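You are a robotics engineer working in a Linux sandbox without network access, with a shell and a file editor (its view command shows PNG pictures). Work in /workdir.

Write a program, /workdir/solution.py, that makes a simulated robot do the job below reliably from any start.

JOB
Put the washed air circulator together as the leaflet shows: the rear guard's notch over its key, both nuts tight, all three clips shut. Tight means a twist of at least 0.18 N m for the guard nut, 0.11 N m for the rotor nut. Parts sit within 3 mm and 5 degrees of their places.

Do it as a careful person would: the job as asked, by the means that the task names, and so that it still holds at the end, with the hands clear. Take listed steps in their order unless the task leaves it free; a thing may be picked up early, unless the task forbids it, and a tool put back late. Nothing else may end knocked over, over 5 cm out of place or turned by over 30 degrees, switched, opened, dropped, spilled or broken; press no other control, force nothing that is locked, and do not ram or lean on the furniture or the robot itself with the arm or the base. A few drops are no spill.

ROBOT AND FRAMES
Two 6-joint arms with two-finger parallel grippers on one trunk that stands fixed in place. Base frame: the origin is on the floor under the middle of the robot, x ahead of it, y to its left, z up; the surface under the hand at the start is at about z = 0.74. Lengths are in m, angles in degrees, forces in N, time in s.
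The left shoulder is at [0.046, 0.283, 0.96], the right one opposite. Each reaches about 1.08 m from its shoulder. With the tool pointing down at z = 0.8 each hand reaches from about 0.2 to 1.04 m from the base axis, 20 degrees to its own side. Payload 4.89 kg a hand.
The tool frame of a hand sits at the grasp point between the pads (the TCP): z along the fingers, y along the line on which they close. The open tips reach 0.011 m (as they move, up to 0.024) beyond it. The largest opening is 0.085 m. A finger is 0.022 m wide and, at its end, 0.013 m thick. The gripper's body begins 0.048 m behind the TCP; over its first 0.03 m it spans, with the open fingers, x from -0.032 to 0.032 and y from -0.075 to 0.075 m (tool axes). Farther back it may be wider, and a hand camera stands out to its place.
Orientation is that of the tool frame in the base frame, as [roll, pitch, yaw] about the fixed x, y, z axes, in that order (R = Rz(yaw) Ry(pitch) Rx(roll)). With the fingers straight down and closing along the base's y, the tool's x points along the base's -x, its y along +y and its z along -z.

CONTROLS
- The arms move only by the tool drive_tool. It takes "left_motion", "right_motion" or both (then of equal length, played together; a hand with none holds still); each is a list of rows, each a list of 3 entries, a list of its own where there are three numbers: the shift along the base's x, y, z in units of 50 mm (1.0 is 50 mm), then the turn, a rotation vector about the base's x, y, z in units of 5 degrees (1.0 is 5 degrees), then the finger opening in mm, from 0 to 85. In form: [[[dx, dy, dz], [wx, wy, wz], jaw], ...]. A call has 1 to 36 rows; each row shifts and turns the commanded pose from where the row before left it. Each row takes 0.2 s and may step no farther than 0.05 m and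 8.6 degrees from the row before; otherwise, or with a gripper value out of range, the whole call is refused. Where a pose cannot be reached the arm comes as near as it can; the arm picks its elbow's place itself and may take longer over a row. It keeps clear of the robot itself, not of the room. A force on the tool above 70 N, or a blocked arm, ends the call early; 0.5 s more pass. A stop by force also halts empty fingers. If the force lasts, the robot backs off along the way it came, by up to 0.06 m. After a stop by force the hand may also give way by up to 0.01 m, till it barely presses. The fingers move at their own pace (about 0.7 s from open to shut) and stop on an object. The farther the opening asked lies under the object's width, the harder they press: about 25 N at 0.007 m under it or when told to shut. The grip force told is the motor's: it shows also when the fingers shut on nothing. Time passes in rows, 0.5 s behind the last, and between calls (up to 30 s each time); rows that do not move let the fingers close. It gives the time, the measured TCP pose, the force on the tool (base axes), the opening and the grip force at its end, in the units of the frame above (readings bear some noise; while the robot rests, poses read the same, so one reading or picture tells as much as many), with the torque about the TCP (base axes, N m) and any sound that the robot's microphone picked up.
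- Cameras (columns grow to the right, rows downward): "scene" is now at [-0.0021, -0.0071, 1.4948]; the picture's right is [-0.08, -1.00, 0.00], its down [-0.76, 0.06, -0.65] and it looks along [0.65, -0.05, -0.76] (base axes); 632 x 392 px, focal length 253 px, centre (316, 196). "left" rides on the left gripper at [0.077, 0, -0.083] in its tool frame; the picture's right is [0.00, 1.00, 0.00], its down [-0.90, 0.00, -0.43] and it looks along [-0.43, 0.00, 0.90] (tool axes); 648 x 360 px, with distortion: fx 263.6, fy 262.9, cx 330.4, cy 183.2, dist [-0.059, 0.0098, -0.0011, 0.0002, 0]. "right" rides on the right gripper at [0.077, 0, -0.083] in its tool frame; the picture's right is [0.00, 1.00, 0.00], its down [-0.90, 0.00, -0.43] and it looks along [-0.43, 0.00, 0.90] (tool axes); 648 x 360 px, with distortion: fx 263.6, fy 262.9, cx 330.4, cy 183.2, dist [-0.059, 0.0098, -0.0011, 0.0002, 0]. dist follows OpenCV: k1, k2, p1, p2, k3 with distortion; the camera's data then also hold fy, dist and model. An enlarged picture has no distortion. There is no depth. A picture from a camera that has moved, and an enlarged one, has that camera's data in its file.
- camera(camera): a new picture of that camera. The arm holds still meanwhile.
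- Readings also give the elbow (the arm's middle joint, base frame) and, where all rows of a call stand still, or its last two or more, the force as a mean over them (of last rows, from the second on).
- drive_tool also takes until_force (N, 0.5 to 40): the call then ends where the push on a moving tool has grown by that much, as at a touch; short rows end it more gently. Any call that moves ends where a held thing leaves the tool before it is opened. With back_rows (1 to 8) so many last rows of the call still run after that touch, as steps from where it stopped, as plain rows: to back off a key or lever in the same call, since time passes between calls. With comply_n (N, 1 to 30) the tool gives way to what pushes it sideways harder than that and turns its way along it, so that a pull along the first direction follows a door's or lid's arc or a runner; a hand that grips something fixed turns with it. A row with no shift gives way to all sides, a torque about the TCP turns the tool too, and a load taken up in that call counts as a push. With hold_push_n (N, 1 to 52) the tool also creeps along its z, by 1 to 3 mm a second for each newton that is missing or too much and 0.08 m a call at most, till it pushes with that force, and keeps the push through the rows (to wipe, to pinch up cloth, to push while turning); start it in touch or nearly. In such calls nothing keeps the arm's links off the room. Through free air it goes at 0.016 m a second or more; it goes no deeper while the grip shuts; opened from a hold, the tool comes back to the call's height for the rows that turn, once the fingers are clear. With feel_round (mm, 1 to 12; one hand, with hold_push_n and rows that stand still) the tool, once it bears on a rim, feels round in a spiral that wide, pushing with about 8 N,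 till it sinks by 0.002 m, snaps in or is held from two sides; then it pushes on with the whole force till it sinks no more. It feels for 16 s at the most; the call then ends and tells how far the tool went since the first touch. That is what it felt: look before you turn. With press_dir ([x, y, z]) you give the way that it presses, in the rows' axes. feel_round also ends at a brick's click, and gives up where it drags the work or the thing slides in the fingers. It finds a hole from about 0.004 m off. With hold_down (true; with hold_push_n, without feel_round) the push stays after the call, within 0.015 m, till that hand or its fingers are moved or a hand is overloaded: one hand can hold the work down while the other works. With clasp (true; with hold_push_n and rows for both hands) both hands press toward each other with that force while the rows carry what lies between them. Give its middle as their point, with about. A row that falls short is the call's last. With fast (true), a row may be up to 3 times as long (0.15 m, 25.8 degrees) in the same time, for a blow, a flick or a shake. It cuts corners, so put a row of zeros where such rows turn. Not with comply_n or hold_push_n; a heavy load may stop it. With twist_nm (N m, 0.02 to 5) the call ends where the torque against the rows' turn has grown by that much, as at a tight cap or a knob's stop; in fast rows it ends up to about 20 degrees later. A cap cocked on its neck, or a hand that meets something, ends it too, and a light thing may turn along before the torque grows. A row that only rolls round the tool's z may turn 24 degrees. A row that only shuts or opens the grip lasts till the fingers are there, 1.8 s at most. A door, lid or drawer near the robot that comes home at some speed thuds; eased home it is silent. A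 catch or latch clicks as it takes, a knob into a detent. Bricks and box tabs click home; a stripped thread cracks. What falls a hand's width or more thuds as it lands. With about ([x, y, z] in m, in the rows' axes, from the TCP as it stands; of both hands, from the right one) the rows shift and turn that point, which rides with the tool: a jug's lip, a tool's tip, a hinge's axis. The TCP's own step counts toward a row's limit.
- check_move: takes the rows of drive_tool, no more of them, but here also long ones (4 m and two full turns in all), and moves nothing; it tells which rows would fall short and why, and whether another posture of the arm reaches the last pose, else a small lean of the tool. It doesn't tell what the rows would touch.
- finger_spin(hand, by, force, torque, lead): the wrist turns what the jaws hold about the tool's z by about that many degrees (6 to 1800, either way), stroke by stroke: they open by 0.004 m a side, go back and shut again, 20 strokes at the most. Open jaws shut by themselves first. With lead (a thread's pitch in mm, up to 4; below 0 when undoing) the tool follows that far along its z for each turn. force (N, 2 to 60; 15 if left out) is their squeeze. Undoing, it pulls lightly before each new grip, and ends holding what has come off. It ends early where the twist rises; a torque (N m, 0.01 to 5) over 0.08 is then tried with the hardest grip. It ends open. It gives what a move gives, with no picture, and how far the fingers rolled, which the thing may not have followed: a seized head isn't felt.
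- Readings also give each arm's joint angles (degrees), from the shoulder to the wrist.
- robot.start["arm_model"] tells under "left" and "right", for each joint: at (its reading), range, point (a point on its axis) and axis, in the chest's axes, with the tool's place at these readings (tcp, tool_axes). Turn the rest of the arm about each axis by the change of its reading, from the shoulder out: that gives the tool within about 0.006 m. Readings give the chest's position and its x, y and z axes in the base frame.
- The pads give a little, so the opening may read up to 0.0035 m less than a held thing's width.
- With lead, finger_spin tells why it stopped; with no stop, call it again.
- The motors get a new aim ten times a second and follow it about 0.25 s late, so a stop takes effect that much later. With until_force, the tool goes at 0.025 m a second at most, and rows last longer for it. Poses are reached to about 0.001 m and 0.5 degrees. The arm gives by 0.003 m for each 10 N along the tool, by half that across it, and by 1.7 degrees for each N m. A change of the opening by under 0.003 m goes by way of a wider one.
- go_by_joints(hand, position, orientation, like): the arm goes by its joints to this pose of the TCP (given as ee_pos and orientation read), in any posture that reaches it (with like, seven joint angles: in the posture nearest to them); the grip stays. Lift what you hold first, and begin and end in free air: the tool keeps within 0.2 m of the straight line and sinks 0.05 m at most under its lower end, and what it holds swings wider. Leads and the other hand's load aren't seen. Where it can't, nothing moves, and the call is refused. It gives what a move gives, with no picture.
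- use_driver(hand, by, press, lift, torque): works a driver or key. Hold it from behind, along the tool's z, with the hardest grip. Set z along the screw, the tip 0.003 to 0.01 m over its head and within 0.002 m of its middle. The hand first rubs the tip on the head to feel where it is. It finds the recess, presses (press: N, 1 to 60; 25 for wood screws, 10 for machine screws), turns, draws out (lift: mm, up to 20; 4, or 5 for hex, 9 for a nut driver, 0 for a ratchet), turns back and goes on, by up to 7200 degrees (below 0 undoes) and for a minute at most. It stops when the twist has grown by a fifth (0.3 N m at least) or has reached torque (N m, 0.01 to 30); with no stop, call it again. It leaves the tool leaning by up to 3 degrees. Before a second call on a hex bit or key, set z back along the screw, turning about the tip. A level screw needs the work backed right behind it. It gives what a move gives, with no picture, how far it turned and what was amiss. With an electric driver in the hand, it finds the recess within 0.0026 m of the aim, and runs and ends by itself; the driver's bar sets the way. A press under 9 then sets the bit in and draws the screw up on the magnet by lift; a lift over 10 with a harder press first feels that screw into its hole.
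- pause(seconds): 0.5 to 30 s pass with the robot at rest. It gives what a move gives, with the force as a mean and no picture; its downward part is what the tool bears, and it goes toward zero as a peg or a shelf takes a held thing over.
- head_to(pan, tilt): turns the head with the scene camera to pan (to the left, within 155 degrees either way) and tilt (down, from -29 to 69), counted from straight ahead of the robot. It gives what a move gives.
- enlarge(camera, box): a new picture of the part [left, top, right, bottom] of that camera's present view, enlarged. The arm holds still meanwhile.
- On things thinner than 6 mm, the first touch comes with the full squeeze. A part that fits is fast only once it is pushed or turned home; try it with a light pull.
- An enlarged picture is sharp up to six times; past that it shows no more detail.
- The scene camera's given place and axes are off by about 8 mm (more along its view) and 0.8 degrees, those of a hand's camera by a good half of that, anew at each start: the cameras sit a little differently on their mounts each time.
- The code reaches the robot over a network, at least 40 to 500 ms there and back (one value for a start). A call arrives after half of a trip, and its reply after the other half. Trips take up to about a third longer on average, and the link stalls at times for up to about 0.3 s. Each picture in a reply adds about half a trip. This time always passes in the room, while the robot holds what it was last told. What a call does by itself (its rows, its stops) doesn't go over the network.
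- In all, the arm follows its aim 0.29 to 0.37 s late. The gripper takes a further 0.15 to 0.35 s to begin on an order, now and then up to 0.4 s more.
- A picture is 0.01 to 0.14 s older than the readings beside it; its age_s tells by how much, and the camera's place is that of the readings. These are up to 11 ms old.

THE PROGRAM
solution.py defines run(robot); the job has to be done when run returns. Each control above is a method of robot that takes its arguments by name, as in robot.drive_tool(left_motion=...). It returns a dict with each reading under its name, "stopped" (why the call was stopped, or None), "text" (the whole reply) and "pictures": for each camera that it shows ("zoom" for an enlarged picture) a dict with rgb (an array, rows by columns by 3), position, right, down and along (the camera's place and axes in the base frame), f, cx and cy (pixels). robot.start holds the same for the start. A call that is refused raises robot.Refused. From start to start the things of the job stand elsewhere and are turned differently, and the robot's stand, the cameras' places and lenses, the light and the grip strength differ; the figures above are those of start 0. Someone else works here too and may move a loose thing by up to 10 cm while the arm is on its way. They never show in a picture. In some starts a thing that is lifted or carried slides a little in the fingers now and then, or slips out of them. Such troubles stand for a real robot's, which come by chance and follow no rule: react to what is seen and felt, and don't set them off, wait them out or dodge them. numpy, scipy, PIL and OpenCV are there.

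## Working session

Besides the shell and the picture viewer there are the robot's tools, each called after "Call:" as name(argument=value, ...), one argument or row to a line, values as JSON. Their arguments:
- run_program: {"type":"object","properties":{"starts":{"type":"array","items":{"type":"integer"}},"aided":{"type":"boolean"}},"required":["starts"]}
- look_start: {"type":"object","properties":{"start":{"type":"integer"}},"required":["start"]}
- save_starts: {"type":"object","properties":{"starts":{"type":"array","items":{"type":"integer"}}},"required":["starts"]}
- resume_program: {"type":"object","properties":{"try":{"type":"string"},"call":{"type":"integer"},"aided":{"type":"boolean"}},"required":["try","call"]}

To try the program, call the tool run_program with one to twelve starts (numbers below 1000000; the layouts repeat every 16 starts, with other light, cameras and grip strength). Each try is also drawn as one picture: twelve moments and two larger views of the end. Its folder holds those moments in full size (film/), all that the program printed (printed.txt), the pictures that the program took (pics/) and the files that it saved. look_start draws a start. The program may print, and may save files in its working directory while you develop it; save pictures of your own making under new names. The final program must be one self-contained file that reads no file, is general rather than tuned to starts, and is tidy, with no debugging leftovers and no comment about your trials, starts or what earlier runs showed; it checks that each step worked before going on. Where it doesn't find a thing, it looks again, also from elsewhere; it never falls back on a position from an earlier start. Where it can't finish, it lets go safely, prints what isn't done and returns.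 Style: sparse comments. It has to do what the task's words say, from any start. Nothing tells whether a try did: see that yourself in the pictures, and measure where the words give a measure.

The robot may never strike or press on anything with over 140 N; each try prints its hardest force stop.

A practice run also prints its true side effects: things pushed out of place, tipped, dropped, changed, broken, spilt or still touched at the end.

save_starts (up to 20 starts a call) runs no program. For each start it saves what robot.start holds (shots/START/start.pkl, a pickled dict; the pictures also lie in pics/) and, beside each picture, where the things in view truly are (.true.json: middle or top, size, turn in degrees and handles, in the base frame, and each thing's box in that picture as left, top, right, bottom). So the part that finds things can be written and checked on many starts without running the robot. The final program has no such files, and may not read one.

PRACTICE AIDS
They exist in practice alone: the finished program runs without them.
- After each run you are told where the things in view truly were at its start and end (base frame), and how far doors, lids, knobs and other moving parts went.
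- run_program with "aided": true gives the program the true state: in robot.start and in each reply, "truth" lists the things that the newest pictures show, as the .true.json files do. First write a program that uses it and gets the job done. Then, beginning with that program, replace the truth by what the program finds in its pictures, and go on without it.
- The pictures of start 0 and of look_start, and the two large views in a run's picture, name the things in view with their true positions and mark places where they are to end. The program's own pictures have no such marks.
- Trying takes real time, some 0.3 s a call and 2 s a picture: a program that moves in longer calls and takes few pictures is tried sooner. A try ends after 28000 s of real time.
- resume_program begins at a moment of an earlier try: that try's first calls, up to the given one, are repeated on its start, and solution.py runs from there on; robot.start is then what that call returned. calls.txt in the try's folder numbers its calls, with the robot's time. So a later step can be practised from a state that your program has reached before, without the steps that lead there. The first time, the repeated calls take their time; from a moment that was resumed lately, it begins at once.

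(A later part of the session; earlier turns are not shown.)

```bash
cd /workdir && wc -l src/*.py && cat src/a_base.py src/e_job.py
```

```text
   88 src/a_base.py
  329 src/b_vision.py
  275 src/c_arm.py
  394 src/d_parts.py
  660 src/e_job.py
 1746 total
"""Assembles the air circulator: rear guard, guard nut, rotor, rotor nut, front guard, clips."""
import contextlib
import itertools

import cv2
import numpy as np
from scipy import ndimage
from scipy.spatial.transform import Rotation

TABLE = 0.74
UP = np.array([0.0, 0.0, 1.0])
TOOL_DOWN = np.diag([-1.0, 1.0, -1.0])


class Trouble(Exception):
    """A step did not work."""


# ---------------------------------------------------------------- geometry

def turn(vector):
    return Rotation.from_rotvec(vector).as_matrix()


def spin(degrees):
    return turn(np.multiply.outer(np.radians(degrees), UP))


def radial(degrees):
    a = np.radians(degrees)
    return np.stack([np.cos(a), np.sin(a), np.zeros_like(a)], -1)


def bearing(v):
    return np.degrees(np.arctan2(v[..., 1], v[..., 0]))


def wrap(degrees, period=360.0):
    return (degrees + period / 2) % period - period / 2


def norm(v):
    return np.linalg.norm(v, axis=-1)


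def unit(v):
    return v / np.maximum(norm(v), 1e-9)[..., None]


def dot(a, b):
    return (a * b).sum(-1)


def grid(*axes):
    return np.array(list(itertools.product(*axes)), float).T


def tool_axes(yaw, lean=0.0, toward=0.0):
    """Fingers down and turned by yaw, then tipped by lean so that they point toward a bearing."""
    yaw, lean, toward = np.broadcast_arrays(yaw, lean, toward)
    return turn(np.radians(lean)[..., None] * radial(toward - 90.0)) @ spin(yaw) @ TOOL_DOWN


def tipping(axis):
    """Rotation vector that takes the vertical to this axis."""
    side = np.cross(UP, axis)
    return unit(side) * np.arctan2(norm(side), axis[2])


def angle_between(a, b):
    return np.degrees(np.arccos(np.clip(((a * b).sum((-1, -2)) - 1) / 2, -1, 1)))


def tilt_of(axes):
    return np.degrees(np.arccos(np.clip(axes[2, 2], -1, 1)))


def yaw_of(axes):
    return bearing((turn(-tipping(axes[:, 2])) @ axes)[:, 0])


def on_table(p):
    return np.append(p[:2], TABLE)


def fingertip(gap):
    """How far the fingertips reach beyond the TCP at this opening."""
    return np.interp(gap, [0.028, 0.044, 0.065, 0.085], [0.0237, 0.022, 0.018, 0.011])
# ---------------------------------------------------------------- the job

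STATIONS = [(0.48, 0.25, 1.25, 0), (0.64, 0.16, 1.25, 10), (0.74, 0.3, 1.22, 10)]
AROUND = [dict(yaws=[0]), dict(yaws=[-100]), dict(yaws=[-30], leans=range(25, 56, 5), ways=[-60, -45, -30]),
          dict(yaws=[30], leans=range(25, 56, 5), ways=[60, 45, 30]), dict(yaws=[100])]
TABLE_PLAY = (0.015, 0.015, 0, 0, 0, 0)
FAN_PLAY = (0.004, 0.004, 0.012, 0, 0, 0)
STAND_OFF = 0.07
HOVER = 0.197
AWKWARD = 50.0
TRIES = 9


class Job:
    def __init__(self, robot):
        self.robot, self.room = robot, Room()
        self.arms = [Arm(robot, name, self.room) for name in ("left", "right")]
        self.motor, self.leaflet, self.hazard = Motor(), Leaflet(), Hazard()
        self.parts = [RearGuard(), GuardNut(), Rotor(), RotorNut(), FrontGuard()]
        self.rear, self.guard_nut, self.rotor, self.rotor_nut, self.front = self.parts
        self.room.things = [self.motor, self.leaflet, *self.parts, self.hazard]
        self.fan = [self.motor]
        self.unsafe_places = []

    def use(self, arm):
        for other in self.arms:
            if other is not arm:
                other.park()
        self.arm = arm
        return arm

    # ------------------------------------------------------------ finding and measuring

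    def survey(self):
        views = []
        for arm in self.arms:
            arm.park()
        for x, y, z, lean in STATIONS:
            for arm in self.arms:
                arm.travel([x, y * arm.side, z], tool_axes(0.0, lean, 0.0))
                views.append(arm.camera.shoot())
        return views

    def candidates(self, template, views, skip, count=3):
        """The likeliest places on the table for a template; known things other than those skipped hide the view."""
        hidden = [hull for other in self.room.placed([*skip, self.hazard]) for hull in other.hulls(0.003)]
        chart = Chart(views, hidden)
        peaks = chart.peaks(chart.score(template), count, max(0.04, skip[0].radius))
        return [p for score, p in peaks if score > 0.08]

    def stray_places(self, part, views):
        """The likeliest places, at any height, for a part that has fallen."""
        template = [patch for patch in part.template if patch[0] != "plain"]
        hidden, peaks, places = self.leaflet.hulls(0.003), [], []
        for level in TABLE + np.arange(0.0, 0.2, 0.012):
            chart = Chart(views, hidden, level=level, witnesses=2.5)
            peaks += chart.peaks(chart.score(template))
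        for score, p in sorted(peaks, key=lambda peak: -peak[0]):
            if score > 0.05 and all(norm(p - other) > 0.04 for other in places):
                places.append(p)
        return places[:3]

    def get_bearings(self):
        """Finds everything on the table and corrects both cameras' mounts."""
        views = [View(arm.camera, arm.camera.first) for arm in self.arms]
        for thing in self.room.things:
            thing.p, thing.R = None, np.eye(3)
        for arm in self.arms:
            arm.move([*arm.p[:2], max(arm.p[2], TABLE + 0.42)])
        views += self.survey()
        self.find_motor(views)
        for arm in self.arms:
            self.calibrate(arm)
        if not self.leaflet.locate(views):
            raise Trouble("the leaflet was not found")
        self.leaflet.home = self.leaflet.p
        for part in (self.front, self.rotor, self.rear, self.guard_nut, self.rotor_nut):
            part.p = next(iter(self.candidates(part.template, views, [part], 1)), None)
        for part in self.parts:
            self.find(part, views)

    def find_motor(self, views):
        """Also takes the table's colour round the motor as each camera's grey, and finds the leaflet roughly."""
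        own = [[view for view in views if view.camera is arm.camera] for arm in self.arms]
        for arm, seen in zip(self.arms, own):
            arm.camera.grey = np.median([view.rgb for view in seen], (0, 1, 2)).astype(np.float32)
        places = self.candidates(self.motor.template, views, [self.motor], 1)
        if not places:
            raise Trouble("the motor was not found")
        self.motor.p = places[0]
        for arm, seen in zip(self.arms, own):
            arm.camera.grey = table_colour(seen, self.motor.p)
        for view in views:
            view.layers.clear()
        if not self.leaflet.locate(views):
            raise Trouble("the leaflet was not found")

    def circle(self, arm, target, depth):
        """Takes the arm's camera round a point, and stops at each place."""
        self.use(arm)
        for options in AROUND:
            cost, p, R = arm.sight(target, np.array([0.0, 0.0, depth]), **options)
            if np.isfinite(cost):
                arm.travel(p, R, jaw=85)
                yield arm.camera

    def calibrate(self, arm):
        """Measures the bare motor, its key and the camera's mount from several sides."""
        motor = self.motor
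        views = [camera.enlarge(motor.outline(0.012)) for camera in self.circle(arm, motor.p + 0.125 * UP, 0.12)]
        if len(views) < 3:
            raise Trouble("the motor cannot be seen from enough sides")
        p, _, shares, fix = fit(views, motor.edges[:2], motor.p, motor.R, reach=0.016, calibrate=True)
        if shares.min() < 0.5:
            raise Trouble("the motor is not where it was")
        arm.camera.fix = fix
        motor.p = fit(views, motor.edges, p, motor.R, reach=0.002)[0]
        if not motor.find_key(views):
            raise Trouble("the motor's key was not found")

    def at_fan(self, part):
        return part.p[2] > TABLE + 0.08

    def is_astray(self, part):
        """Whether the part lies askew, or on something away from the shaft."""
        return tilt_of(part.R) > 8 or part.p[2] > TABLE + 0.006 and norm((part.p - self.motor.p)[:2]) > 0.015

    def glance(self, part, swing=15.0):
        """Measures a part from where the hand is."""
        view = self.arm.camera.enlarge(part.outline(0.016))
        if self.at_fan(part):
            return part.gauge(view, FAN_PLAY, part.fan_doubt, swing=swing)
        return part.gauge(view, TABLE_PLAY, ON_TABLE, swing=swing)

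    def look_at(self, target, spot):
        """Brings the camera that suits best to where the target is at this spot of its tool frame."""
        choices = [(arm, *arm.sight(target, spot)) for arm in self.arms]
        arm, cost, p, R = min(choices, key=lambda choice: choice[1] + 10 * (choice[0] is not self.arm))
        if np.isfinite(cost):
            self.use(arm).travel(p, R, jaw=85)
        return np.isfinite(cost)

    def inspect(self, part):
        middle = part.p + part.height / 2 * UP
        return any(self.look_at(middle, part.spot + [0, 0, back]) and self.glance(part, 180.0) for back in (0, 0.09))

    def inspect_stray(self, part):
        """Measures a part that may lie askew from several sides."""
        middle = part.p + part.height / 2 * UP
        depth = max(part.spot[2] + 0.04, 0.0 if self.hazard.p is None else TABLE + 0.32 - middle[2])
        if not self.look_at(middle, np.array([0.0, 0.0, depth])):
            return False
        found = part.seek([camera.enlarge(part.outline(0.025)) for camera in self.circle(self.arm, middle, depth)])
        if not self.at_fan(part) and not self.is_astray(part):
            part.p, part.R = on_table(part.p), spin(part.yaw)
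        return found

    def outlooks(self, near):
        """Sets of pictures: from over a place, from round it, then of the whole table."""
        if near is not None:
            near = on_table(near)
            if self.look_at(near, np.array([0.0, 0.0, 0.36])):
                yield [self.arm.camera.shoot()]
            yield [camera.shoot() for camera in self.circle(self.arm, near, 0.3)]
        yield self.survey()

    def find(self, part, views=None):
        near = part.p
        if near is not None and self.inspect(part):
            return
        part.p = None
        for views in itertools.chain([views] if views else [], self.outlooks(near)):
            for p in self.candidates(part.template, views, [part]):
                part.p, part.R = p, np.eye(3)
                if self.inspect(part):
                    return
            for p in self.stray_places(part, views) if len(views) > 2 else ():
                part.p, part.R = p, np.eye(3)
                if self.inspect_stray(part):
                    return
            part.p = None
        raise Trouble(f"the {part.name} was not found")

    def mark(self):
        """The piece by which the fan is measured."""
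        return next(thing for thing in (self.front, self.rear, self.motor) if thing in self.fan)

    def centre_fan(self, p):
        for thing in self.fan:
            thing.p = np.append(p[:2], thing.p[2])

    def gauge_fan(self, hidden=(), swing=15.0):
        """Measures the fan from where the hand is; gives the picture, or None if the fan is not there."""
        mark = self.mark()
        view = self.arm.camera.enlarge((self.rear if mark is self.front else mark).outline(0.016)).hide(hidden)
        if not mark.gauge(view, TABLE_PLAY, ON_TABLE, swing=swing):
            return None
        self.centre_fan(mark.p)
        if mark is self.front:
            self.rear.follow_clips(view, swing)
        return view

    def inspect_fan(self, swing=15.0):
        mark = self.mark()
        spot = mark.spot if mark is self.motor else self.rear.spot
        return self.gauge_fan(swing=swing) if self.look_at(self.motor.p + 0.13 * UP, spot) else None

    def find_fan(self):
        bare = self.mark() is self.motor
        template = self.motor.template if bare else self.rear.on_motor
        before = self.motor.p
        searches = (self.candidates(template, views, self.fan) for views in self.outlooks(before))
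        for p in itertools.chain([before], itertools.chain.from_iterable(searches)):
            self.centre_fan(p)
            if self.inspect_fan(180.0):
                break
            self.centre_fan(before)
        else:
            return False
        if bare:
            self.calibrate(self.arm)
        return True

    def check_fan(self):
        """Measures the fan past the side of the load."""
        arm, before = self.arm, self.motor.p
        middle, aside = arm.load.in_hand[0][1], 1.5 * arm.load.radius + 0.05
        spots = [np.array([0.0, y, 0.19]) for y in (middle - aside, middle + aside) if abs(y) < 0.21]
        for cost, p, R in sorted((arm.sight(before + 0.13 * UP, spot) for spot in spots), key=lambda c: c[0]):
            if np.isfinite(cost):
                arm.travel(p, R)
                if self.gauge_fan(arm.load.hulls(0.004)):
                    break
        else:
            raise Trouble("the fan is not seen where it was")
        if self.mark() is self.motor and norm(self.motor.p - before) > 0.004:
            raise Trouble("the motor has moved and its key may have turned")

    def check_hold(self):
        """Measures how the load sits in the fingers."""
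        arm, part = self.arm, self.arm.load
        if not arm.holds():
            raise Trouble(f"the {part.name} has left the fingers")
        closing = unit(arm.R[:, 1] * [1, 1, 0])
        frame = np.c_[np.cross(closing, UP), closing, UP]
        pinch = arm.p + (fingertip(arm.gap) - 0.008) * arm.R[:, 2]
        if part.gauge(arm.camera.enlarge(part.outline()), part.hold_play, part.hold_doubt, frame, pinch):
            arm.take(part)

    # ------------------------------------------------------------ picking up and setting down

    def grip_poses(self, part, p, R):
        """Tool poses for each of the part's grips (rows) at each turn that it allows (columns)."""
        own_p, own_R, _ = part.grips()
        axes = R @ spin(part.turns)
        return p + np.einsum("tij,gj->gti", axes, own_p), axes[None] @ own_R[:, None]

    def grip_cost(self, arm, p, R, jaw, touching):
        options = dict(gap=jaw / 1000, touching=touching, with_load=False)
        cost = arm.cost(p, R, **options) + 0.3 * arm.cost(p - STAND_OFF * R[..., 2], R, **options)
        lowest = p[..., 2] - abs(R[..., 2, :]) @ [0.011, jaw / 2000 + 0.006, fingertip(jaw / 1000)]
        return np.where(lowest > TABLE + 0.001, cost, np.inf)

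    def seat_pose(self, part):
        return self.motor.p + part.rest * UP, self.motor.R if part is self.rear else np.eye(3)

    def plan_grip(self, part, target, upright=False):
        """The cost, the arm and the grip that suit both picking the part up and setting it down at the target."""
        def costs(arm, p, R):
            touching = [part, self.rear, *self.fan] if p[2] > TABLE + 0.08 else [part]
            with part.imagined_at(p, R):
                return self.grip_cost(arm, *self.grip_poses(part, p, R), part.jaw, touching)
< truncated lines 369-425 >
...m.grip(jaw)
        self.retreat()

    def easiest_turn(self, p, R, touching, change=0.0):
        """The turn of the load about its axis that suits the arm best, if possible so far from the present one."""
        arm, part = self.arm, self.arm.load
        axes = R @ spin(np.arange(0.0, 360.0, 5.0))
        q, R = arm.holding(p, axes)
        swing = angle_between(R, arm.R)
        cost = self.grip_cost(arm, q, R, part.jaw, touching) + 0.3 * arm.cost(q + 0.03 * UP, R, 0, touching=touching)
        return axes[(cost + 0.03 * swing + 0.5 * np.maximum(change - swing, 0)).argmin()]

    def set_down(self, place, R):
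        """Sets the load down on the table; at a new place it lets go only after a touch."""
        arm, part = self.arm, self.arm.load
        R = self.easiest_turn(place, R, [part])
        arm.travel(*arm.holding(place + 0.03 * UP, R))
        self.check_hold()
        if arm.move(*arm.holding(place - 0.003 * UP, R), step=0.003, until_force=3) and place is not part.home:
            self.unsafe_places.append(place)
            raise Trouble(f"no table was felt under the {part.name}")
        self.let_go()
        part.p, part.R = place, R

    # ------------------------------------------------------------ making room

    def effort(self, part):
        """What it will cost to mount the part from where it lies, once the rear guard is on."""
        with self.rear.imagined_at(*self.seat_pose(self.rear)):
            return self.plan_grip(part, self.seat_pose(part))[0]

    def free_place(self, part):
        """A bare spot of the table from which the part is easy to mount."""
        chart = Chart(self.survey(), cell=0.01)
        bare = chart.score([("plain", disc(0, part.radius + 0.04, 0.0), 0, 0.95)])[::4, ::4] > 0.99
        places = np.c_[chart.xy[::4, ::4][bare], np.full(bare.sum(), TABLE)]
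        room = self.room.clearance(places[:, None] + 0.01 * UP, part.radius, [part], table=False)
        for unsafe in self.unsafe_places:
            room[norm(places - unsafe) < 0.1] = 0
        stretch = np.min([abs(norm(places - arm.base) - 0.65) for arm in self.arms], 0)
        rank = norm(places - self.motor.p) + 2 * stretch - 3 * np.minimum(room, 0.12)
        for place in places[np.argsort(np.where(room > 0.03, rank, np.inf))[:min(12, (room > 0.03).sum())]]:
            with part.imagined_at(place, spin(part.yaw)):
                if self.effort(part) < 0.6 * AWKWARD:
                    return part.p, part.R
        raise Trouble(f"there is no free place for the {part.name}")

    def move_leaflet(self, goal):
        leaflet = self.leaflet
        for _ in range(3):
            if norm(goal - leaflet.p) < 0.012:
                return
            points, axes = leaflet.grips()
            costs = np.array([self.grip_cost(arm, points, axes, 60, [leaflet]) for arm in self.arms])
            if not np.isfinite(costs.min()):
                break
            side, flip = np.unravel_index(costs.argmin(), costs.shape)
            arm, p, R = self.use(self.arms[side]), points[flip], axes[flip]
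            arm.travel(p - STAND_OFF * R[:, 2], R, jaw=60)
            if arm.move(p, R, step=0.004, until_force=2):
                arm.grip(0)
                there = p + goal - leaflet.p
                if 0.0015 < arm.gap < 0.007 and arm.move(p + 0.007 * UP, R, step=0.002):
                    arm.move(there + 0.007 * UP, R, step=0.004, until_force=8)
                    arm.move([*arm.p[:2], p[2]], R, step=0.002)
                    leaflet.p = leaflet.p + (arm.p - p) * [1, 1, 0]
                arm.grip(60)
            self.retreat()
            leaflet.locate(self.survey())
        if norm(goal - leaflet.p) >= 0.012:
            raise Trouble("the leaflet could not be moved")

    def bring_near(self, part):
        """Takes a part to a better place; the leaflet stands aside meanwhile if it is in the arm's way."""
        leaflet, target = self.leaflet, self.free_place(part)
        if tilt_of(part.R) > 135:
            # The wrist can turn it over only by way of its side.
            target = target[0] + part.radius * UP, turn([0.0, np.pi / 2, 0.0])
        aside = leaflet.home + 0.078 * leaflet.R[:, 1]
        with leaflet.imagined_at(aside, leaflet.R):
            helps = np.isfinite(self.plan_grip(part, target)[0])
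        if helps and not np.isfinite(self.plan_grip(part, target)[0]):
            self.move_leaflet(aside)
        self.pick(part, target)
        self.set_down(*target)
        self.find(part)

    def make_room(self, part):
        if self.effort(part) > AWKWARD:
            self.bring_near(part)
        self.move_leaflet(self.leaflet.home)

    # ------------------------------------------------------------ mounting

    def lower(self, part, R):
        """Lowers the load onto the fan; True once it rests where it should."""
        arm = self.arm

        def pose(height, twist=0.0):
            return arm.holding(self.motor.p + height * UP, R @ spin(twist))

        def seated():
            return part.p[2] - TABLE < part.rest + 0.002 and tilt_of(part.R) < 3

        arm.travel(*pose(HOVER))
        self.check_hold()
        arm.move(*pose(max(part.entry, SHAFT_TOP) + 0.008), step=0.004)
        if part.entry < SHAFT_TOP:
            if not arm.move(*pose(part.entry + 0.008), step=0.004, until_force=3):
                return False
            self.check_hold()
        arm.move(*pose(part.entry + 0.004), step=0.002)
        if part is self.rear:
            self.ease_on(*pose(part.rest))
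            self.check_hold()
            if not seated() and part.p[2] - TABLE < part.rest + 0.004:
                # The plate rests on the key: a small turn each way lets the notch drop over it.
                for twist in (4.0, -4.0, 0.0):
                    arm.move(*pose(part.rest - 0.0005, twist), step=0.002, until_force=2)
                self.check_hold()
            return seated()
        arm.move(*pose(part.rest - 0.002), step=0.002, until_force=3)
        if arm.holds() and not seated():
            arm.feel_in()
            arm.move(arm.p - (part.p[2] - TABLE - part.rest + 0.002) * UP, step=0.002, until_force=3)
        return arm.holds() and seated()

    def ease_on(self, p, R):
        """Goes down to this pose and gives way to the side that the load is pushed to."""
        arm = self.arm
        free = arm.feel()
        for _ in range(6):
            if arm.move(p, R, step=0.002, until_force=2):
                return
            push = (arm.feel() - free) * [1, 1, 0]
            if norm(push) > 0.7:
                p = p + 0.0007 * unit(push)
                arm.move([*p[:2], arm.p[2] + 0.0005], R)

    def place(self, part):
        for attempt in range(4):
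            self.check_fan()
            seat, R = self.seat_pose(part)
            if self.lower(part, R if part is self.rear else self.easiest_turn(seat, R, self.fan, 25.0 * attempt)):
                self.let_go()
                return
            self.hover()
            self.check_hold()
        raise Trouble(f"the {part.name} does not go on")

    def sits(self, part):
        """Whether the part, as last measured, is at its place on the fan."""
        p, R = self.seat_pose(part)
        off = part.p - p
        turned = abs(wrap(part.yaw - yaw_of(R))) if part is self.rear else 0.0
        return norm(off[:2]) < 0.007 and off[2] < 0.0025 and tilt_of(part.R) < 3 and turned < 3

    def mount(self, part):
        if not self.sits(part):
            if part is self.front and not self.at_fan(part):
                self.open_clips()
            if not np.isfinite(self.plan_grip(part, self.seat_pose(part))[0]):
                self.bring_near(part)
            self.pick(part, self.seat_pose(part))
            self.place(part)
            if not (self.glance(part) and self.sits(part)):
                raise Trouble(f"the {part.name} is not seen at its place")
        self.fan.append(part)
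        self.centre_fan(self.mark().p)
        part.R = spin(part.yaw)

    def spin_nut(self, nut, by):
        """Turns the nut and looks at it; True if the twist rose to the nut's torque."""
        arm = self.approach(nut, (nut.p, nut.R), upright=True)
        firm = arm.spin(by=by, lead=nut.pitch if by > 0 else -nut.pitch, torque=nut.twist if by > 0 else 0.4)
        arm.grip(nut.jaw)
        self.retreat()
        if not self.glance(nut):
            raise Trouble(f"the {nut.name} is not seen on the fan")
        return firm

    def tighten(self, nut):
        for _ in range(6):
            if self.spin_nut(nut, 900):
                if nut.p[2] - TABLE < nut.seat + 0.003:
                    return
                self.spin_nut(nut, -900)
        raise Trouble(f"the {nut.name} is not tight")

    # ------------------------------------------------------------ clips

    def view_clips(self):
        view = self.inspect_fan()
        if not view:
            raise Trouble("the fan is not where it was")
        return view

    def clip_swing(self, view, angle, expected):
        """How far a clip is swung up; where the one view doesn't show what is expected, more are taken."""
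        if abs(self.rear.clip_swing([view], angle) - expected) <= (0 if expected else 20):
            return expected
        around = self.circle(self.arm, self.motor.p + 0.14 * UP, 0.22)
        return self.rear.clip_swing([view] + [camera.enlarge(self.rear.outline(0.016)) for camera in around], angle)

    def clip_path(self, angle, swings, lean, flip):
        """Tool poses that take the clip at this angle of the rear guard through these swings about its hinge."""
        way = self.rear.yaw + angle
        R, out, a = tool_axes(way + flip, lean, way), radial(way), np.radians(swings)[:, None]
        tip = self.rear.p + 0.102 * out + 0.0315 * UP + 0.019 * (out * np.cos(a) + UP * np.sin(a))
        return tip - fingertip(0.016) * R[:, 2], np.tile(R, (len(a), 1, 1))

    def swing_clip(self, angle, start, end):
        choices = []
        for arm, lean, flip in itertools.product(self.arms, range(0, 31, 5), (0, 180)):
            p, R = self.clip_path(angle, np.linspace(start, end, 12), lean, flip)
            cost = self.grip_cost(arm, p, R, 32, self.fan).max() + 2 * lean + 5 * (arm is not self.arm)
            choices.append((cost, arm, p, R))
        cost, arm, p, R = min(choices, key=lambda choice: choice[0])
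        if not np.isfinite(cost):
            raise Trouble("a clip is out of reach")
        self.use(arm).travel(p[0] - STAND_OFF * R[0, :, 2], R[0], jaw=32)
        arm.move(p[0] - 0.04 * R[0, :, 2], R[0])
        if arm.move(p[0], R[0], step=0.003, until_force=3):
            arm.grip(14)
            arm.follow(p[1:], R[1:], settle=2)
            arm.grip(32)
        self.retreat()

    def open_clips(self):
        """Swings back any clip that would be in the front guard's way."""
        for _ in range(5):
            view = self.view_clips()
            swing, angle = max((self.clip_swing(view, angle, 0), angle) for angle in CLIP_TURNS)
            if swing < 50:
                return
            self.swing_clip(angle, swing, 5)
        raise Trouble("a clip is in the front guard's way")

    def shut_clips(self):
        for attempt in range(8):
            view = self.view_clips()
            for angle in np.roll(CLIP_TURNS, attempt):
                hooked = self.rear.is_hooked(view, angle)
                swing = self.clip_swing(view, angle, 90 if hooked else 0)
                if swing < 90 or not hooked:
                    self.swing_clip(angle, min(swing, 70), 88)
                    break
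            else:
                return
        raise Trouble("a clip is not shut")

    # ------------------------------------------------------------ the whole

    def empty_hand(self):
        arm, part = self.arm, self.arm.load
        if part:
            arm.drive(arm.still(4))
            off_shaft = norm((part.p - self.motor.p)[:2])
            if arm.holds() and (off_shaft > 0.03 or self.hover()):
                self.set_down(part.home, np.eye(3))
                return
            self.let_go()
            if self.at_fan(part) and off_shaft < part.radius + 0.11:
                self.hazard.p = on_table(part.p)
            part.p = on_table(part.p) if off_shaft > 0.03 else self.seat_pose(part)[0]
            part.R = spin(part.yaw)
        elif arm.clearance(arm.p, arm.R) < 0.004:
            arm.grip(min(85.0, max(arm.jaw, 1000 * arm.gap + 16)))
            self.retreat()

    def recover(self, part):
        """Empties the hand, then finds the fan and the part again."""
        self.empty_hand()
        loose = part and part not in self.fan
        seen = loose and part.p is not None and self.at_fan(part) and self.inspect(part)
        fan_known = seen or self.find_fan()
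        if loose and not seen:
            self.find(part)
        self.hazard.p = None
        for _ in range(3):
            if loose and self.is_astray(part):
                self.bring_near(part)
                fan_known = self.find_fan()
        if not fan_known:
            raise Trouble("the fan was not found")

    def persist(self, step, part=None):
        for attempt in range(TRIES):
            try:
                if attempt and step != self.get_bearings:
                    self.recover(part)
                return step(part) if part else step()
            except Trouble as trouble:
                if attempt == TRIES - 1:
                    raise
                print(f"Looking again, because {trouble}.")

    def steps(self):
        return [("finding the parts", self.get_bearings, None),
                *((f"{part.name} within reach", self.make_room, part) for part in self.parts[1:]),
                ("rear guard on", self.mount, self.rear),
                ("guard nut on", self.mount, self.guard_nut),
                ("guard nut tight", self.tighten, self.guard_nut),
                ("rotor on", self.mount, self.rotor),
                ("rotor nut on", self.mount, self.rotor_nut),
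                ("rotor nut tight", self.tighten, self.rotor_nut),
                ("front guard on", self.mount, self.front),
                ("clips shut", self.shut_clips, None)]

    def stand_clear(self):
        try:
            self.empty_hand()
            if self.leaflet.home is not None:
                self.move_leaflet(self.leaflet.home)
            for arm in self.arms:
                arm.park()
        except (Trouble, self.robot.Refused) as trouble:
            print(f"Clearing away is not done: {trouble}.")


def run(robot):
    job = Job(robot)
    steps = job.steps()
    try:
        while steps:
            job.persist(*steps[0][1:])
            steps.pop(0)
        print("The air circulator is assembled.")
    except (Trouble, robot.Refused) as trouble:
        print(f"Stopped, because {trouble}. Not done: {', '.join(step[0] for step in steps)}.")
    job.stand_clear()
```

```bash
cd /workdir && cat src/d_parts.py
```

```text
# ---------------------------------------------------------------- the things on the table

GUARD_SEAT = 0.105
SHAFT_TOP = 0.169
OVERTURN = np.diag([1.0, -1.0, -1.0])
CLIP_TURNS = (0, 120, 240)
CLIP_HINGE = np.array([0.096, 0.0, 0.036])
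CLIP_SHAPE = [box_corners((-0.001, 0.0235), (-0.0075, 0.0075), (-0.002, 0.001)),
              box_corners((0.013, 0.0155), (-0.0075, 0.0075), (0.0, 0.009))]
BLADE = np.array([(18.1, -32.0, 3.6), (24.6, -41.7, 3.3), (36.5, -50.3, 3.7), (51.4, -48.2, 4.8), (64.9, -34.5, 6.7),
                  (70.3, -21.5, 8.9), (73.2, -6.9, 11.1), (69.7, 10.2, 13.7), (59.8, 17.4, 14.6),
                  (46.1, 13.9, 14.8), (27.3, 5.0, 14.9)]) / 1000


def sector(radii, bearings, z):
    r, a = grid(radii, bearings)
    return r[:, None] * radial(a) + z * UP


def thrice(points):
    return np.vstack([points @ spin(t).T for t in CLIP_TURNS])


class Thing:
    """A thing's pose (the middle of its underside) and its shape as upright cylinders (x, y, radius, low, high)."""
    name = ""
    solids = ()
    edges = ()
    template = ()
    marks = ()
    proof = ()

    def __init__(self):
        self.p, self.R = None, np.eye(3)
        self.in_hand = None
        self.blocked = []
        solids = np.array(self.solids)
        self.radius, self.height = (norm(solids[:, :2]) + solids[:, 2]).max(), solids[:, 4].max()

    @property
    def yaw(self):
        return yaw_of(self.R)

    @contextlib.contextmanager
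    def imagined_at(self, p, R):
        kept, self.p, self.R = (self.p, self.R), p, R
        try:
            yield
        finally:
            self.p, self.R = kept

    def distance(self, points):
        q = ((points - self.p) @ self.R)[..., None, :]
        solids = np.array(self.solids)
        side = norm(q[..., :2] - solids[:, :2]) - solids[:, 2]
        above = np.maximum(solids[:, 3] - q[..., 2], q[..., 2] - solids[:, 4])
        outside = np.hypot(np.maximum(side, 0), np.maximum(above, 0))
        return (outside + np.minimum(np.maximum(side, above), 0)).min(-1)

    def hulls(self, margin=0.0):
        out = radial(np.arange(0, 360, 20.0))
        return [self.p + np.vstack([(x, y, z) + (r + margin) * out for z in (low, high)]) @ self.R.T
                for x, y, r, low, high in self.solids]

    def balls_in_hand(self):
        p, R = self.in_hand
        balls = []
        for x, y, r, low, high in self.solids:
            size = min(r, (high - low) / 2)
            rim = (r - size) * radial(np.arange(0, 360, 24.0 if r > 0.04 else 90.0)) + (x, y, (low + high) / 2)
            balls.append(np.c_[p + rim @ R.T, np.full(len(rim), size)])
        return np.vstack(balls)

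    def outline(self, margin=0.008):
        return np.vstack(self.hulls(margin) + [h + margin * UP for h in self.hulls()])

    def find_turn(self, views, swing=180.0):
        """Turns the model, by swing at most, to where its marks show best."""
        if not self.marks:
            return
        turns = spin(np.arange(-swing, swing + 0.1, 1.5))
        total = 0
        for weight, layer, points in self.marks:
            places = self.p + points @ (self.R @ turns).swapaxes(1, 2)
            values = np.hstack([view.seen(layer, places) for view in views])
            seen = np.maximum(np.isfinite(values).sum(1), 0.3 * values.shape[1])
            total = total + weight * np.nansum(values, 1) / seen
        self.R = self.R @ turns[ndimage.gaussian_filter1d(total, 1.5).argmax()]

    def gauge(self, view, play, doubt, frame=np.eye(3), pivot=None, swing=15.0):
        """Refines the pose from a close view; False, with the pose unchanged, if the thing isn't there.

        play gives how far the thing may have shifted along the frame's axes and turned about them at the pivot.
        """
        p, R = self.p, self.R
        pivot = p if pivot is None else pivot
        steps = [0.001] * 3 + [0.0015 / self.radius] * 3
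        moves = grid(*[step * np.arange(-round(x / step), round(x / step) + 1) for x, step in zip(play, steps)]).T
        turns = turn(moves[:, 3:] @ frame.T)
        swept = sweep(view, self.edges, p, R, pivot + moves[:, :3] @ frame.T + turns @ (p - pivot), turns @ R)
        for (self.p, self.R), reach in ((swept, 0.004), ((p, R), 0.016)):
            self.find_turn([view], swing)
            self.p, self.R, shares, _ = fit([view], self.edges, self.p, self.R, doubt, reach, frame=frame)
            if shares[:len(self.proof)] @ self.proof >= 1:
                return True
        self.p, self.R = p, R
        return False


class Part(Thing):
    """A thing to be mounted. Heights are those of its underside above the table."""
    width = grip_low = entry = rest = seat = 0.0
    home = None
    turns = np.arange(0.0, 360.0, 5.0)
    tilts = (15, 30)
    fan_doubt = LOOSE
    hold_play = (0.006, 0, 0.01, 0, 0.25, 0)
    hold_doubt = np.array([0.005, 0.001, 0.005, 0.01, 0.05, 0.05])

    @property
    def jaw(self):
        return 1000 * self.width + 18

    def grips(self):
        """Tool poses in the part's frame, and how much each is disliked."""
        lean, yaw = grid(range(0, 51, 5), (0, 180))
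        R = tool_axes(yaw, lean, 0.0)
        shift, angle = np.minimum(0.0004 * lean, 0.006), np.radians(lean)
        tip = np.c_[shift * np.cos(angle), 0 * lean, self.grip_low + 0.011 * np.sin(angle)]
        return tip - fingertip(self.width) * R[..., 2], R, lean

    def seek(self, views):
        """Fits the part, which may lie askew, about its present place; False if it isn't there."""
        own = self.template[0][1].mean(0)
        pivot, fits = self.p + own, []
        for tilt, way in [(0, 0), *itertools.product(self.tilts, range(0, 360, 45))]:
            self.R = turn(np.radians(tilt) * radial(way))
            self.p = pivot - self.R @ own
            self.find_turn(views)
            p, R, shares, _ = fit(views, self.edges, self.p, self.R, LOOSE, 0.016, frame=self.R)
            sunk = p[2] + min(0.0, self.height * R[2, 2]) < TABLE - 0.008
            fits.append((0.0 if sunk else shares[:len(self.proof)] @ self.proof, p, R))
        merit, self.p, self.R = max(fits, key=lambda found: found[0])
        return merit > 0.8


class Motor(Thing):
    """Its x axis points to the key."""
    name = "motor"
    solids = [(0, 0, 0.075, 0, 0.02), (0, 0, 0.05, 0, 0.106), (0, 0, 0.014, 0.106, SHAFT_TOP)]
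    boss = [(0.0139, 0.1061), (0.0135, 0.1227)]
    edges = [ring([(0.0739, 0.002), (0.075, 0.0132)], "green"), ring(boss, "not green"),
             ring([(0.007, 0.128)], "light", samples=36, reach=0.002)]
    proof = (1.0, 1.0)
    key = strip([(0.0148, -0.0026, 0.1055), (0.019, -0.0026, 0.1055), (0.019, 0.0026, 0.1055),
                 (0.0148, 0.0026, 0.1055)], "red", spacing=0.0008, thick=0.002, reach=0.003)
    template = [("teal", disc(0, 0.07, 0.012), 0, 1), ("teal", disc(0.02, 0.036, 0.105), 0, 1),
                ("not teal", disc(0.085, 0.11, 0.0), 0, 1)]
    spot = np.array([0.0, 0.0, 0.16])

    def find_key(self, views):
        turns = spin(np.arange(0.0, 360.0, 1.5))
        places = self.p + sector((0.0155, 0.017, 0.0185), (-7, -3.5, 0, 3.5, 7), 0.1065) @ turns.swapaxes(1, 2)
        R = turns[sum(np.nansum(view.seen("orange", places), 1) for view in views).argmax()]
        facing = [v for v in views if abs(wrap(bearing(v.position - self.p) - yaw_of(R))) < 115]
        if not facing:
            return False
        _, self.R, shares, _ = fit(facing, [self.key], self.p, R, ON_TABLE * [0.005, 0.005, 1, 1, 1, 1], 0.003)
        return shares[0] > 0.4


class RearGuard(Part):
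    """Its x axis points to the notch and to one clip."""
    name = "rear guard"
    solids = [(0, 0, 0.092, 0.014, 0.042), (0, 0, 0.066, 0, 0.014)]
    solids += [(-0.096, y, 0.017, 0.031, 0.04) for y in (-0.01, 0.01)]
    solids += [(*0.107 * radial(t)[:2], 0.016, 0.032, 0.048) for t in CLIP_TURNS]
    rim = [ring([(0.0913, 0.0343), (0.0918, 0.0423)], "light"),
           ring([(0.0861, 0.0355), (0.0856, 0.0391), (0.089, 0.042)], "light", inner=True, reach=0.003, weight=0.5)]
    plate = [ring([(0.0392, 0.0025), (0.0398, 0.0039)], "light"),
             ring([(0.0166, 0.002), (0.0145, 0.0038)], "light", inner=True, samples=48, reach=0.004)]
    clips = [strip([(a, y, 0.0355), (b, y, 0.0355)], "shade", CLIP_TURNS, 0.0012, 0.0025, reach=0.004)
             for a, b, y in ((0.101, 0.11, -0.0075), (0.11, 0.101, 0.0075))]
    edges = rim + plate + clips
    template = [("white", disc(0.018, 0.038, 0.003), 0, 0.9), ("white", disc(0.084, 0.092, 0.04), 0.1, 0.5),
                ("not white", disc(0.048, 0.075, 0.02), 0, 0.8), ("plain", disc(0.1, 0.115, 0.02), 0.1, 0.7)]
    marks = [(2, "dark", thrice(sector((0.1, 0.103, 0.108, 0.114), (-3, 0, 3), 0.038))),
             (-2, "dark", thrice(sector((0.1, 0.103, 0.108, 0.114), (-10, -8, 8, 10), 0.038))),
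             (1, "teal", sector((0.104, 0.106, 0.108), np.arange(172, 189, 2), 0.035)),
             (-1, "teal", sector((0.097, 0.1, 0.114, 0.117), np.arange(174, 187, 2), 0.035)),
             (-1, "white", sector((0.0165, 0.018), (-6, 0, 6), 0.002))]
    on_motor = [("white", disc(0.084, 0.092, 0.146), 0, 0.5), ("teal", disc(0.05, 0.07, 0.012), 0, 0.5),
                ("not white", disc(0.1, 0.115, 0.146), 0.1, 0.8)]
    spot = np.array([0.01, 0.0, 0.21])
    proof = (1.2, 0.5)
    width, entry, rest, seat = 0.0065, 0.125, GUARD_SEAT, GUARD_SEAT
    turns = np.zeros(1)
    hold_play = (0, 0, 0.004, 0.3, 0.12, 0)
    hold_doubt = LOOSE

    def grips(self):
        """The rim is pinched between the clips and the handle, with the fingers along the basket's wall."""
        at, flip = grid([a for a in range(0, 360, 6) if abs(wrap(a, 120)) >= 24 and abs(a - 180) >= 30], (90, -90))
        R = tool_axes(at + flip, 18.0, at + 180)
        return 0.088 * radial(at) + 0.0385 * UP - 0.006 * R[..., 2], R, 0.2 * (60 - abs(wrap(at, 120)))

    def follow_clips(self, view, swing):
        self.find_turn([view], swing)
        self.R = fit([view], self.clips, self.p, self.R, ON_TABLE * [0.005, 0.005, 1, 1, 1, 1], 0.003)[1]

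    def clip_swing(self, views, angle):
        """How far the clip at this angle is swung up, by its dark silhouette: 0 is open, 90 is shut."""
        def match(swing):
            hulls = [self.p + (CLIP_HINGE + piece @ turn([0, np.radians(swing), 0])) @ (self.R @ spin(angle)).T
                     for piece in CLIP_SHAPE]
            return sum((v.covered(hulls) * (v.layer("dark") - 0.5) * v.layer("open")).sum() / v.focal[0] ** 2
                       for v in views)

        return max(range(0, 91, 10), key=match)

    def is_hooked(self, view, angle):
        """Whether the dark hook of this clip lies over the front guard's light flange."""
        hook, beside = (view.seen("light", self.p + sector((0.0885, 0.089), np.add(angle, turns), 0.049) @ self.R.T)
                        for turns in ((-2, -1, 0, 1, 2), (-10, -9, -8, 8, 9, 10)))
        if np.isnan(hook).mean() > 0.5 or np.isnan(beside).all():
            raise Trouble("a clip is hidden")
        return np.nanmedian(hook) < 0.7 * np.nanmedian(beside)


class GuardNut(Part):
    name = "guard nut"
    solids = [(0, 0, 0.0235, 0, 0.015)]
    edges = [ring([(0.0227, 0.015)], "shade", either_way=True),
             ring([(0.01455, 0.015)], "shade", inner=True, either_way=True),
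             ring([(0.0231, 0.0), (0.0229, 0.015)], "shade", weight=0.5)]
    template = [("dark", disc(0, 0.021, 0.008), 0, 0.8), ("not dark", disc(0.032, 0.045, 0.0), 0, 1),
                ("plain", disc(0.032, 0.05, 0.0), 0, 0.9)]
    spot = np.array([0.0, 0.0, 0.1])
    proof = (0.7, 1.0)
    width, grip_low = 0.045, 0.0045
    pitch, twist = 1.5, 0.21
    tilts = (25, 60, 90)
    fan_doubt = LEVEL
    entry, rest, seat = 0.125, 0.1165, 0.1085


class Rotor(Part):
    name = "rotor"
    solids = [(0, 0, 0.073, 0, 0.016), (0, 0, 0.018, 0, 0.028)]
    edges = [strip(BLADE, "red", CLIP_TURNS),
             ring([(0.0044, 0.028)], "light", inner=True, samples=24, reach=0.003, weight=2)]
    template = [("orange", disc(0, 0.022, 0.018), 0, 0.9), ("orange", disc(0.035, 0.068, 0.01), 0, 0.5),
                ("not orange", disc(0.08, 0.1, 0.01), 0, 1), ("plain", disc(0.08, 0.1, 0.0), 0.2, 0.8)]
    marks = [(1, "orange", thrice(sector((0.035, 0.05, 0.06), np.arange(-52, 13, 4), 0.01))),
             (-1, "orange", thrice(sector((0.035, 0.05, 0.06), np.arange(22, 57, 4), 0.01)))]
    spot = np.array([0.0, 0.0, 0.12])
    proof = (1.8,)
    width, grip_low = 0.0352, 0.017
    entry, rest, seat = SHAFT_TOP, 0.128, 0.128


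class RotorNut(Part):
    name = "rotor nut"
    solids = [(0, 0, 0.0145, 0, 0.021)]
    edges = [ring([(0.014, 0.0003), (0.0138, 0.0171), (0.0116, 0.0206)], "cream")]
    template = [("white", disc(0, 0.012, 0.016), 0, 0.7), ("not white", disc(0.022, 0.034, 0.016), 0, 1),
                ("plain", disc(0.025, 0.042, 0.0), 0, 0.9)]
    spot = np.array([0.0, 0.0, 0.1])
    proof = (1.5,)
    width, grip_low = 0.0275, 0.006
    pitch, twist = 1.25, 0.15
    tilts = (25, 60, 90)
    fan_doubt = LEVEL
    hold_play = (0, 0, 0.006, 0, 0, 0)
    hold_doubt = np.array([0.0003, 0.001, 0.005, 1e-4, 1e-4, 0.05])
    entry, rest, seat = SHAFT_TOP, 0.1638, 0.156
    bore = ring([(0.0042, 0.021)], "light", inner=True, samples=24, either_way=True)

    def grips(self):
        """From the cap's end and, for a nut that lies upside down, from the open end."""
        p, R, dislike = super().grips()
        return np.r_[p, p @ OVERTURN + self.height * UP], np.r_[R, OVERTURN @ R], np.r_[dislike, dislike]

    def gauge(self, view, *args, **kwargs):
        found = super().gauge(view, *args, **kwargs)
        if found and not self.in_hand and tilt_of(self.R) < 8:
            if trace(view, self.bore, self.p, self.R, 0.002)[3].sum() > 16:
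                self.p, self.R = self.p + self.height * self.R[:, 2], self.R @ OVERTURN
        return found


class FrontGuard(Part):
    name = "front guard"
    solids = [(0, 0, 0.092, 0, 0.022), (0, 0, 0.078, 0.02, 0.044), (0, 0, 0.022, 0.044, 0.059)]
    edges = [ring([(0.0904, 0.005), (0.0917, 0.0111)], "light", reach=0.004),
             ring([(0.0219, 0.0443), (0.0216, 0.0562), (0.0194, 0.059)], "green")]
    template = [("teal", disc(0, 0.018, 0.056), 0, 0.8), ("not teal", disc(0.032, 0.06, 0.05), 0, 1),
                ("white", disc(0.082, 0.091, 0.012), 0.1, 0.5), ("not white", disc(0.1, 0.115, 0.01), 0.1, 0.8)]
    spot = np.array([0.005, 0.0, 0.16])
    proof = (1.2, 1.2)
    width, grip_low = 0.0424, 0.047
    entry, rest, seat = 0.147, 0.1413, 0.1413


class Hazard(Thing):
    """The space in which a part that fell on the fan may be lying."""
    solids = [(0, 0, 0.15, 0, 0.25)]


def on_board(across, up):
    """Points of the leaflet's leaning face."""
    x, v = grid(across, up)
    return np.c_[x, 0.505 * v, 0.863 * v]


class Leaflet(Thing):
    """Its origin is the middle of its lower front edge; y points to its back."""
    name = "leaflet"
    solids = [(0, 0.1, 0.235, 0, 0.265)]
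    home = None
    corners = np.vstack([box_corners((-0.21, 0.21), (0, 0.193), (0,)),
                         box_corners((-0.21, 0.21), (0.155, 0.193), (0.265,))])
    edges = [strip(on_board((-0.21, 0.21), (0.002,)), "light", spacing=0.01),
             strip(on_board((0.21,), (0.002, 0.3)), "light", spacing=0.01),
             strip(on_board((-0.21,), (0.3, 0.002)), "light", spacing=0.01)]
    across = np.arange(-0.2, 0.201, 0.02)
    template = [("white", on_board(across, (0.012,)), 0, 0.7),
                ("white", on_board(across, (0.135,)), 0.2, 0.6),
                ("plain", box_corners(across, (-0.015, -0.03), (0,)), 0, 0.8),
                ("not white", box_corners((-0.235, -0.25), (0, 0.015), (0.01,)), 0.2, 1),
                ("not white", box_corners((0.235, 0.25), (0, 0.015), (0.01,)), 0.2, 1),
                ("teal", on_board((-0.17, -0.157, -0.144), (0.166,)), 0.2, 0.6),
                ("teal", on_board((0.03, 0.045, 0.06), (0.038,)), 0.2, 0.6)]

    def distance(self, points):
        x, y, z = np.moveaxis((points - self.p) @ self.R, -1, 0)
        section = np.max([0.505 * z - 0.863 * y, -y, y - 0.193, z - 0.265], 0)
        end = abs(x) - 0.21
        return np.hypot(np.maximum(section, 0), np.maximum(end, 0)) + np.minimum(np.maximum(section, end), 0)

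    def hulls(self, margin=0.0):
        grown = self.corners + margin * np.sign(self.corners - [0, 0.1, 0]) * [1, 0.3, 1]
        return [self.p + grown @ self.R.T]

    def locate(self, views):
        chart = Chart(views, cell=0.01)
        score, yaw = max((chart.score(self.template, yaw).max(), yaw) for yaw in range(0, 360, 4))
        if score < 0.12:
            return False
        _, p = chart.peaks(chart.score(self.template, yaw), 1)[0]
        self.p, self.R = fit(views, self.edges, p, spin(yaw), reach=0.016, finest=0.004)[:2]
        return True

    def grips(self):
        """Tool poses that pinch the middle of the top edge."""
        R = self.R @ tool_axes(np.array([0.0, 180.0]), 30.0, -90.0)
        return np.tile(self.p + self.R @ [0.0, 0.147, 0.252], (2, 1)), R


class Room:
    """The table and what is known to stand on it."""

    def __init__(self):
        self.things = []

    def placed(self, skip=()):
        return [t for t in self.things if t.p is not None and t.in_hand is None and t not in skip]

    def clearance(self, centres, radii, skip=(), table=True):
        distance = centres[..., 2] - TABLE if table else np.ones(centres.shape[:-1])
        for thing in self.placed(skip):
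            distance = np.minimum(distance, thing.distance(centres))
        return (distance - radii).min(-1)

    def blockers(self, eyes, target):
        """How many things lie between each eye and the target, other than those at the target itself."""
        points = target + (eyes - target)[:, None] * np.linspace(0.1, 1, 19)[:, None]
        return sum(t.distance(points).min(1) < 0.012 for t in self.placed() if t.distance(target) > 0.012)


def table_colour(views, centre):
    """The commonest colour on the table round this point."""
    pixels = []
    for view in views:
        uv = view.project(centre + disc(0.09, 0.15, -centre[2] + TABLE)[::5])
        column, row = uv[view.sample("open", uv) > 0.99].astype(int).T
        pixels.append(view.rgb[row, column])
    pixels = np.vstack(pixels).astype(float)
    colour = np.median(pixels, 0)
    for _ in range(4):
        colour = np.median(pixels[norm(pixels / colour - 1) <= np.percentile(norm(pixels / colour - 1), 60)], 0)
    return colour.astype(np.float32)
```

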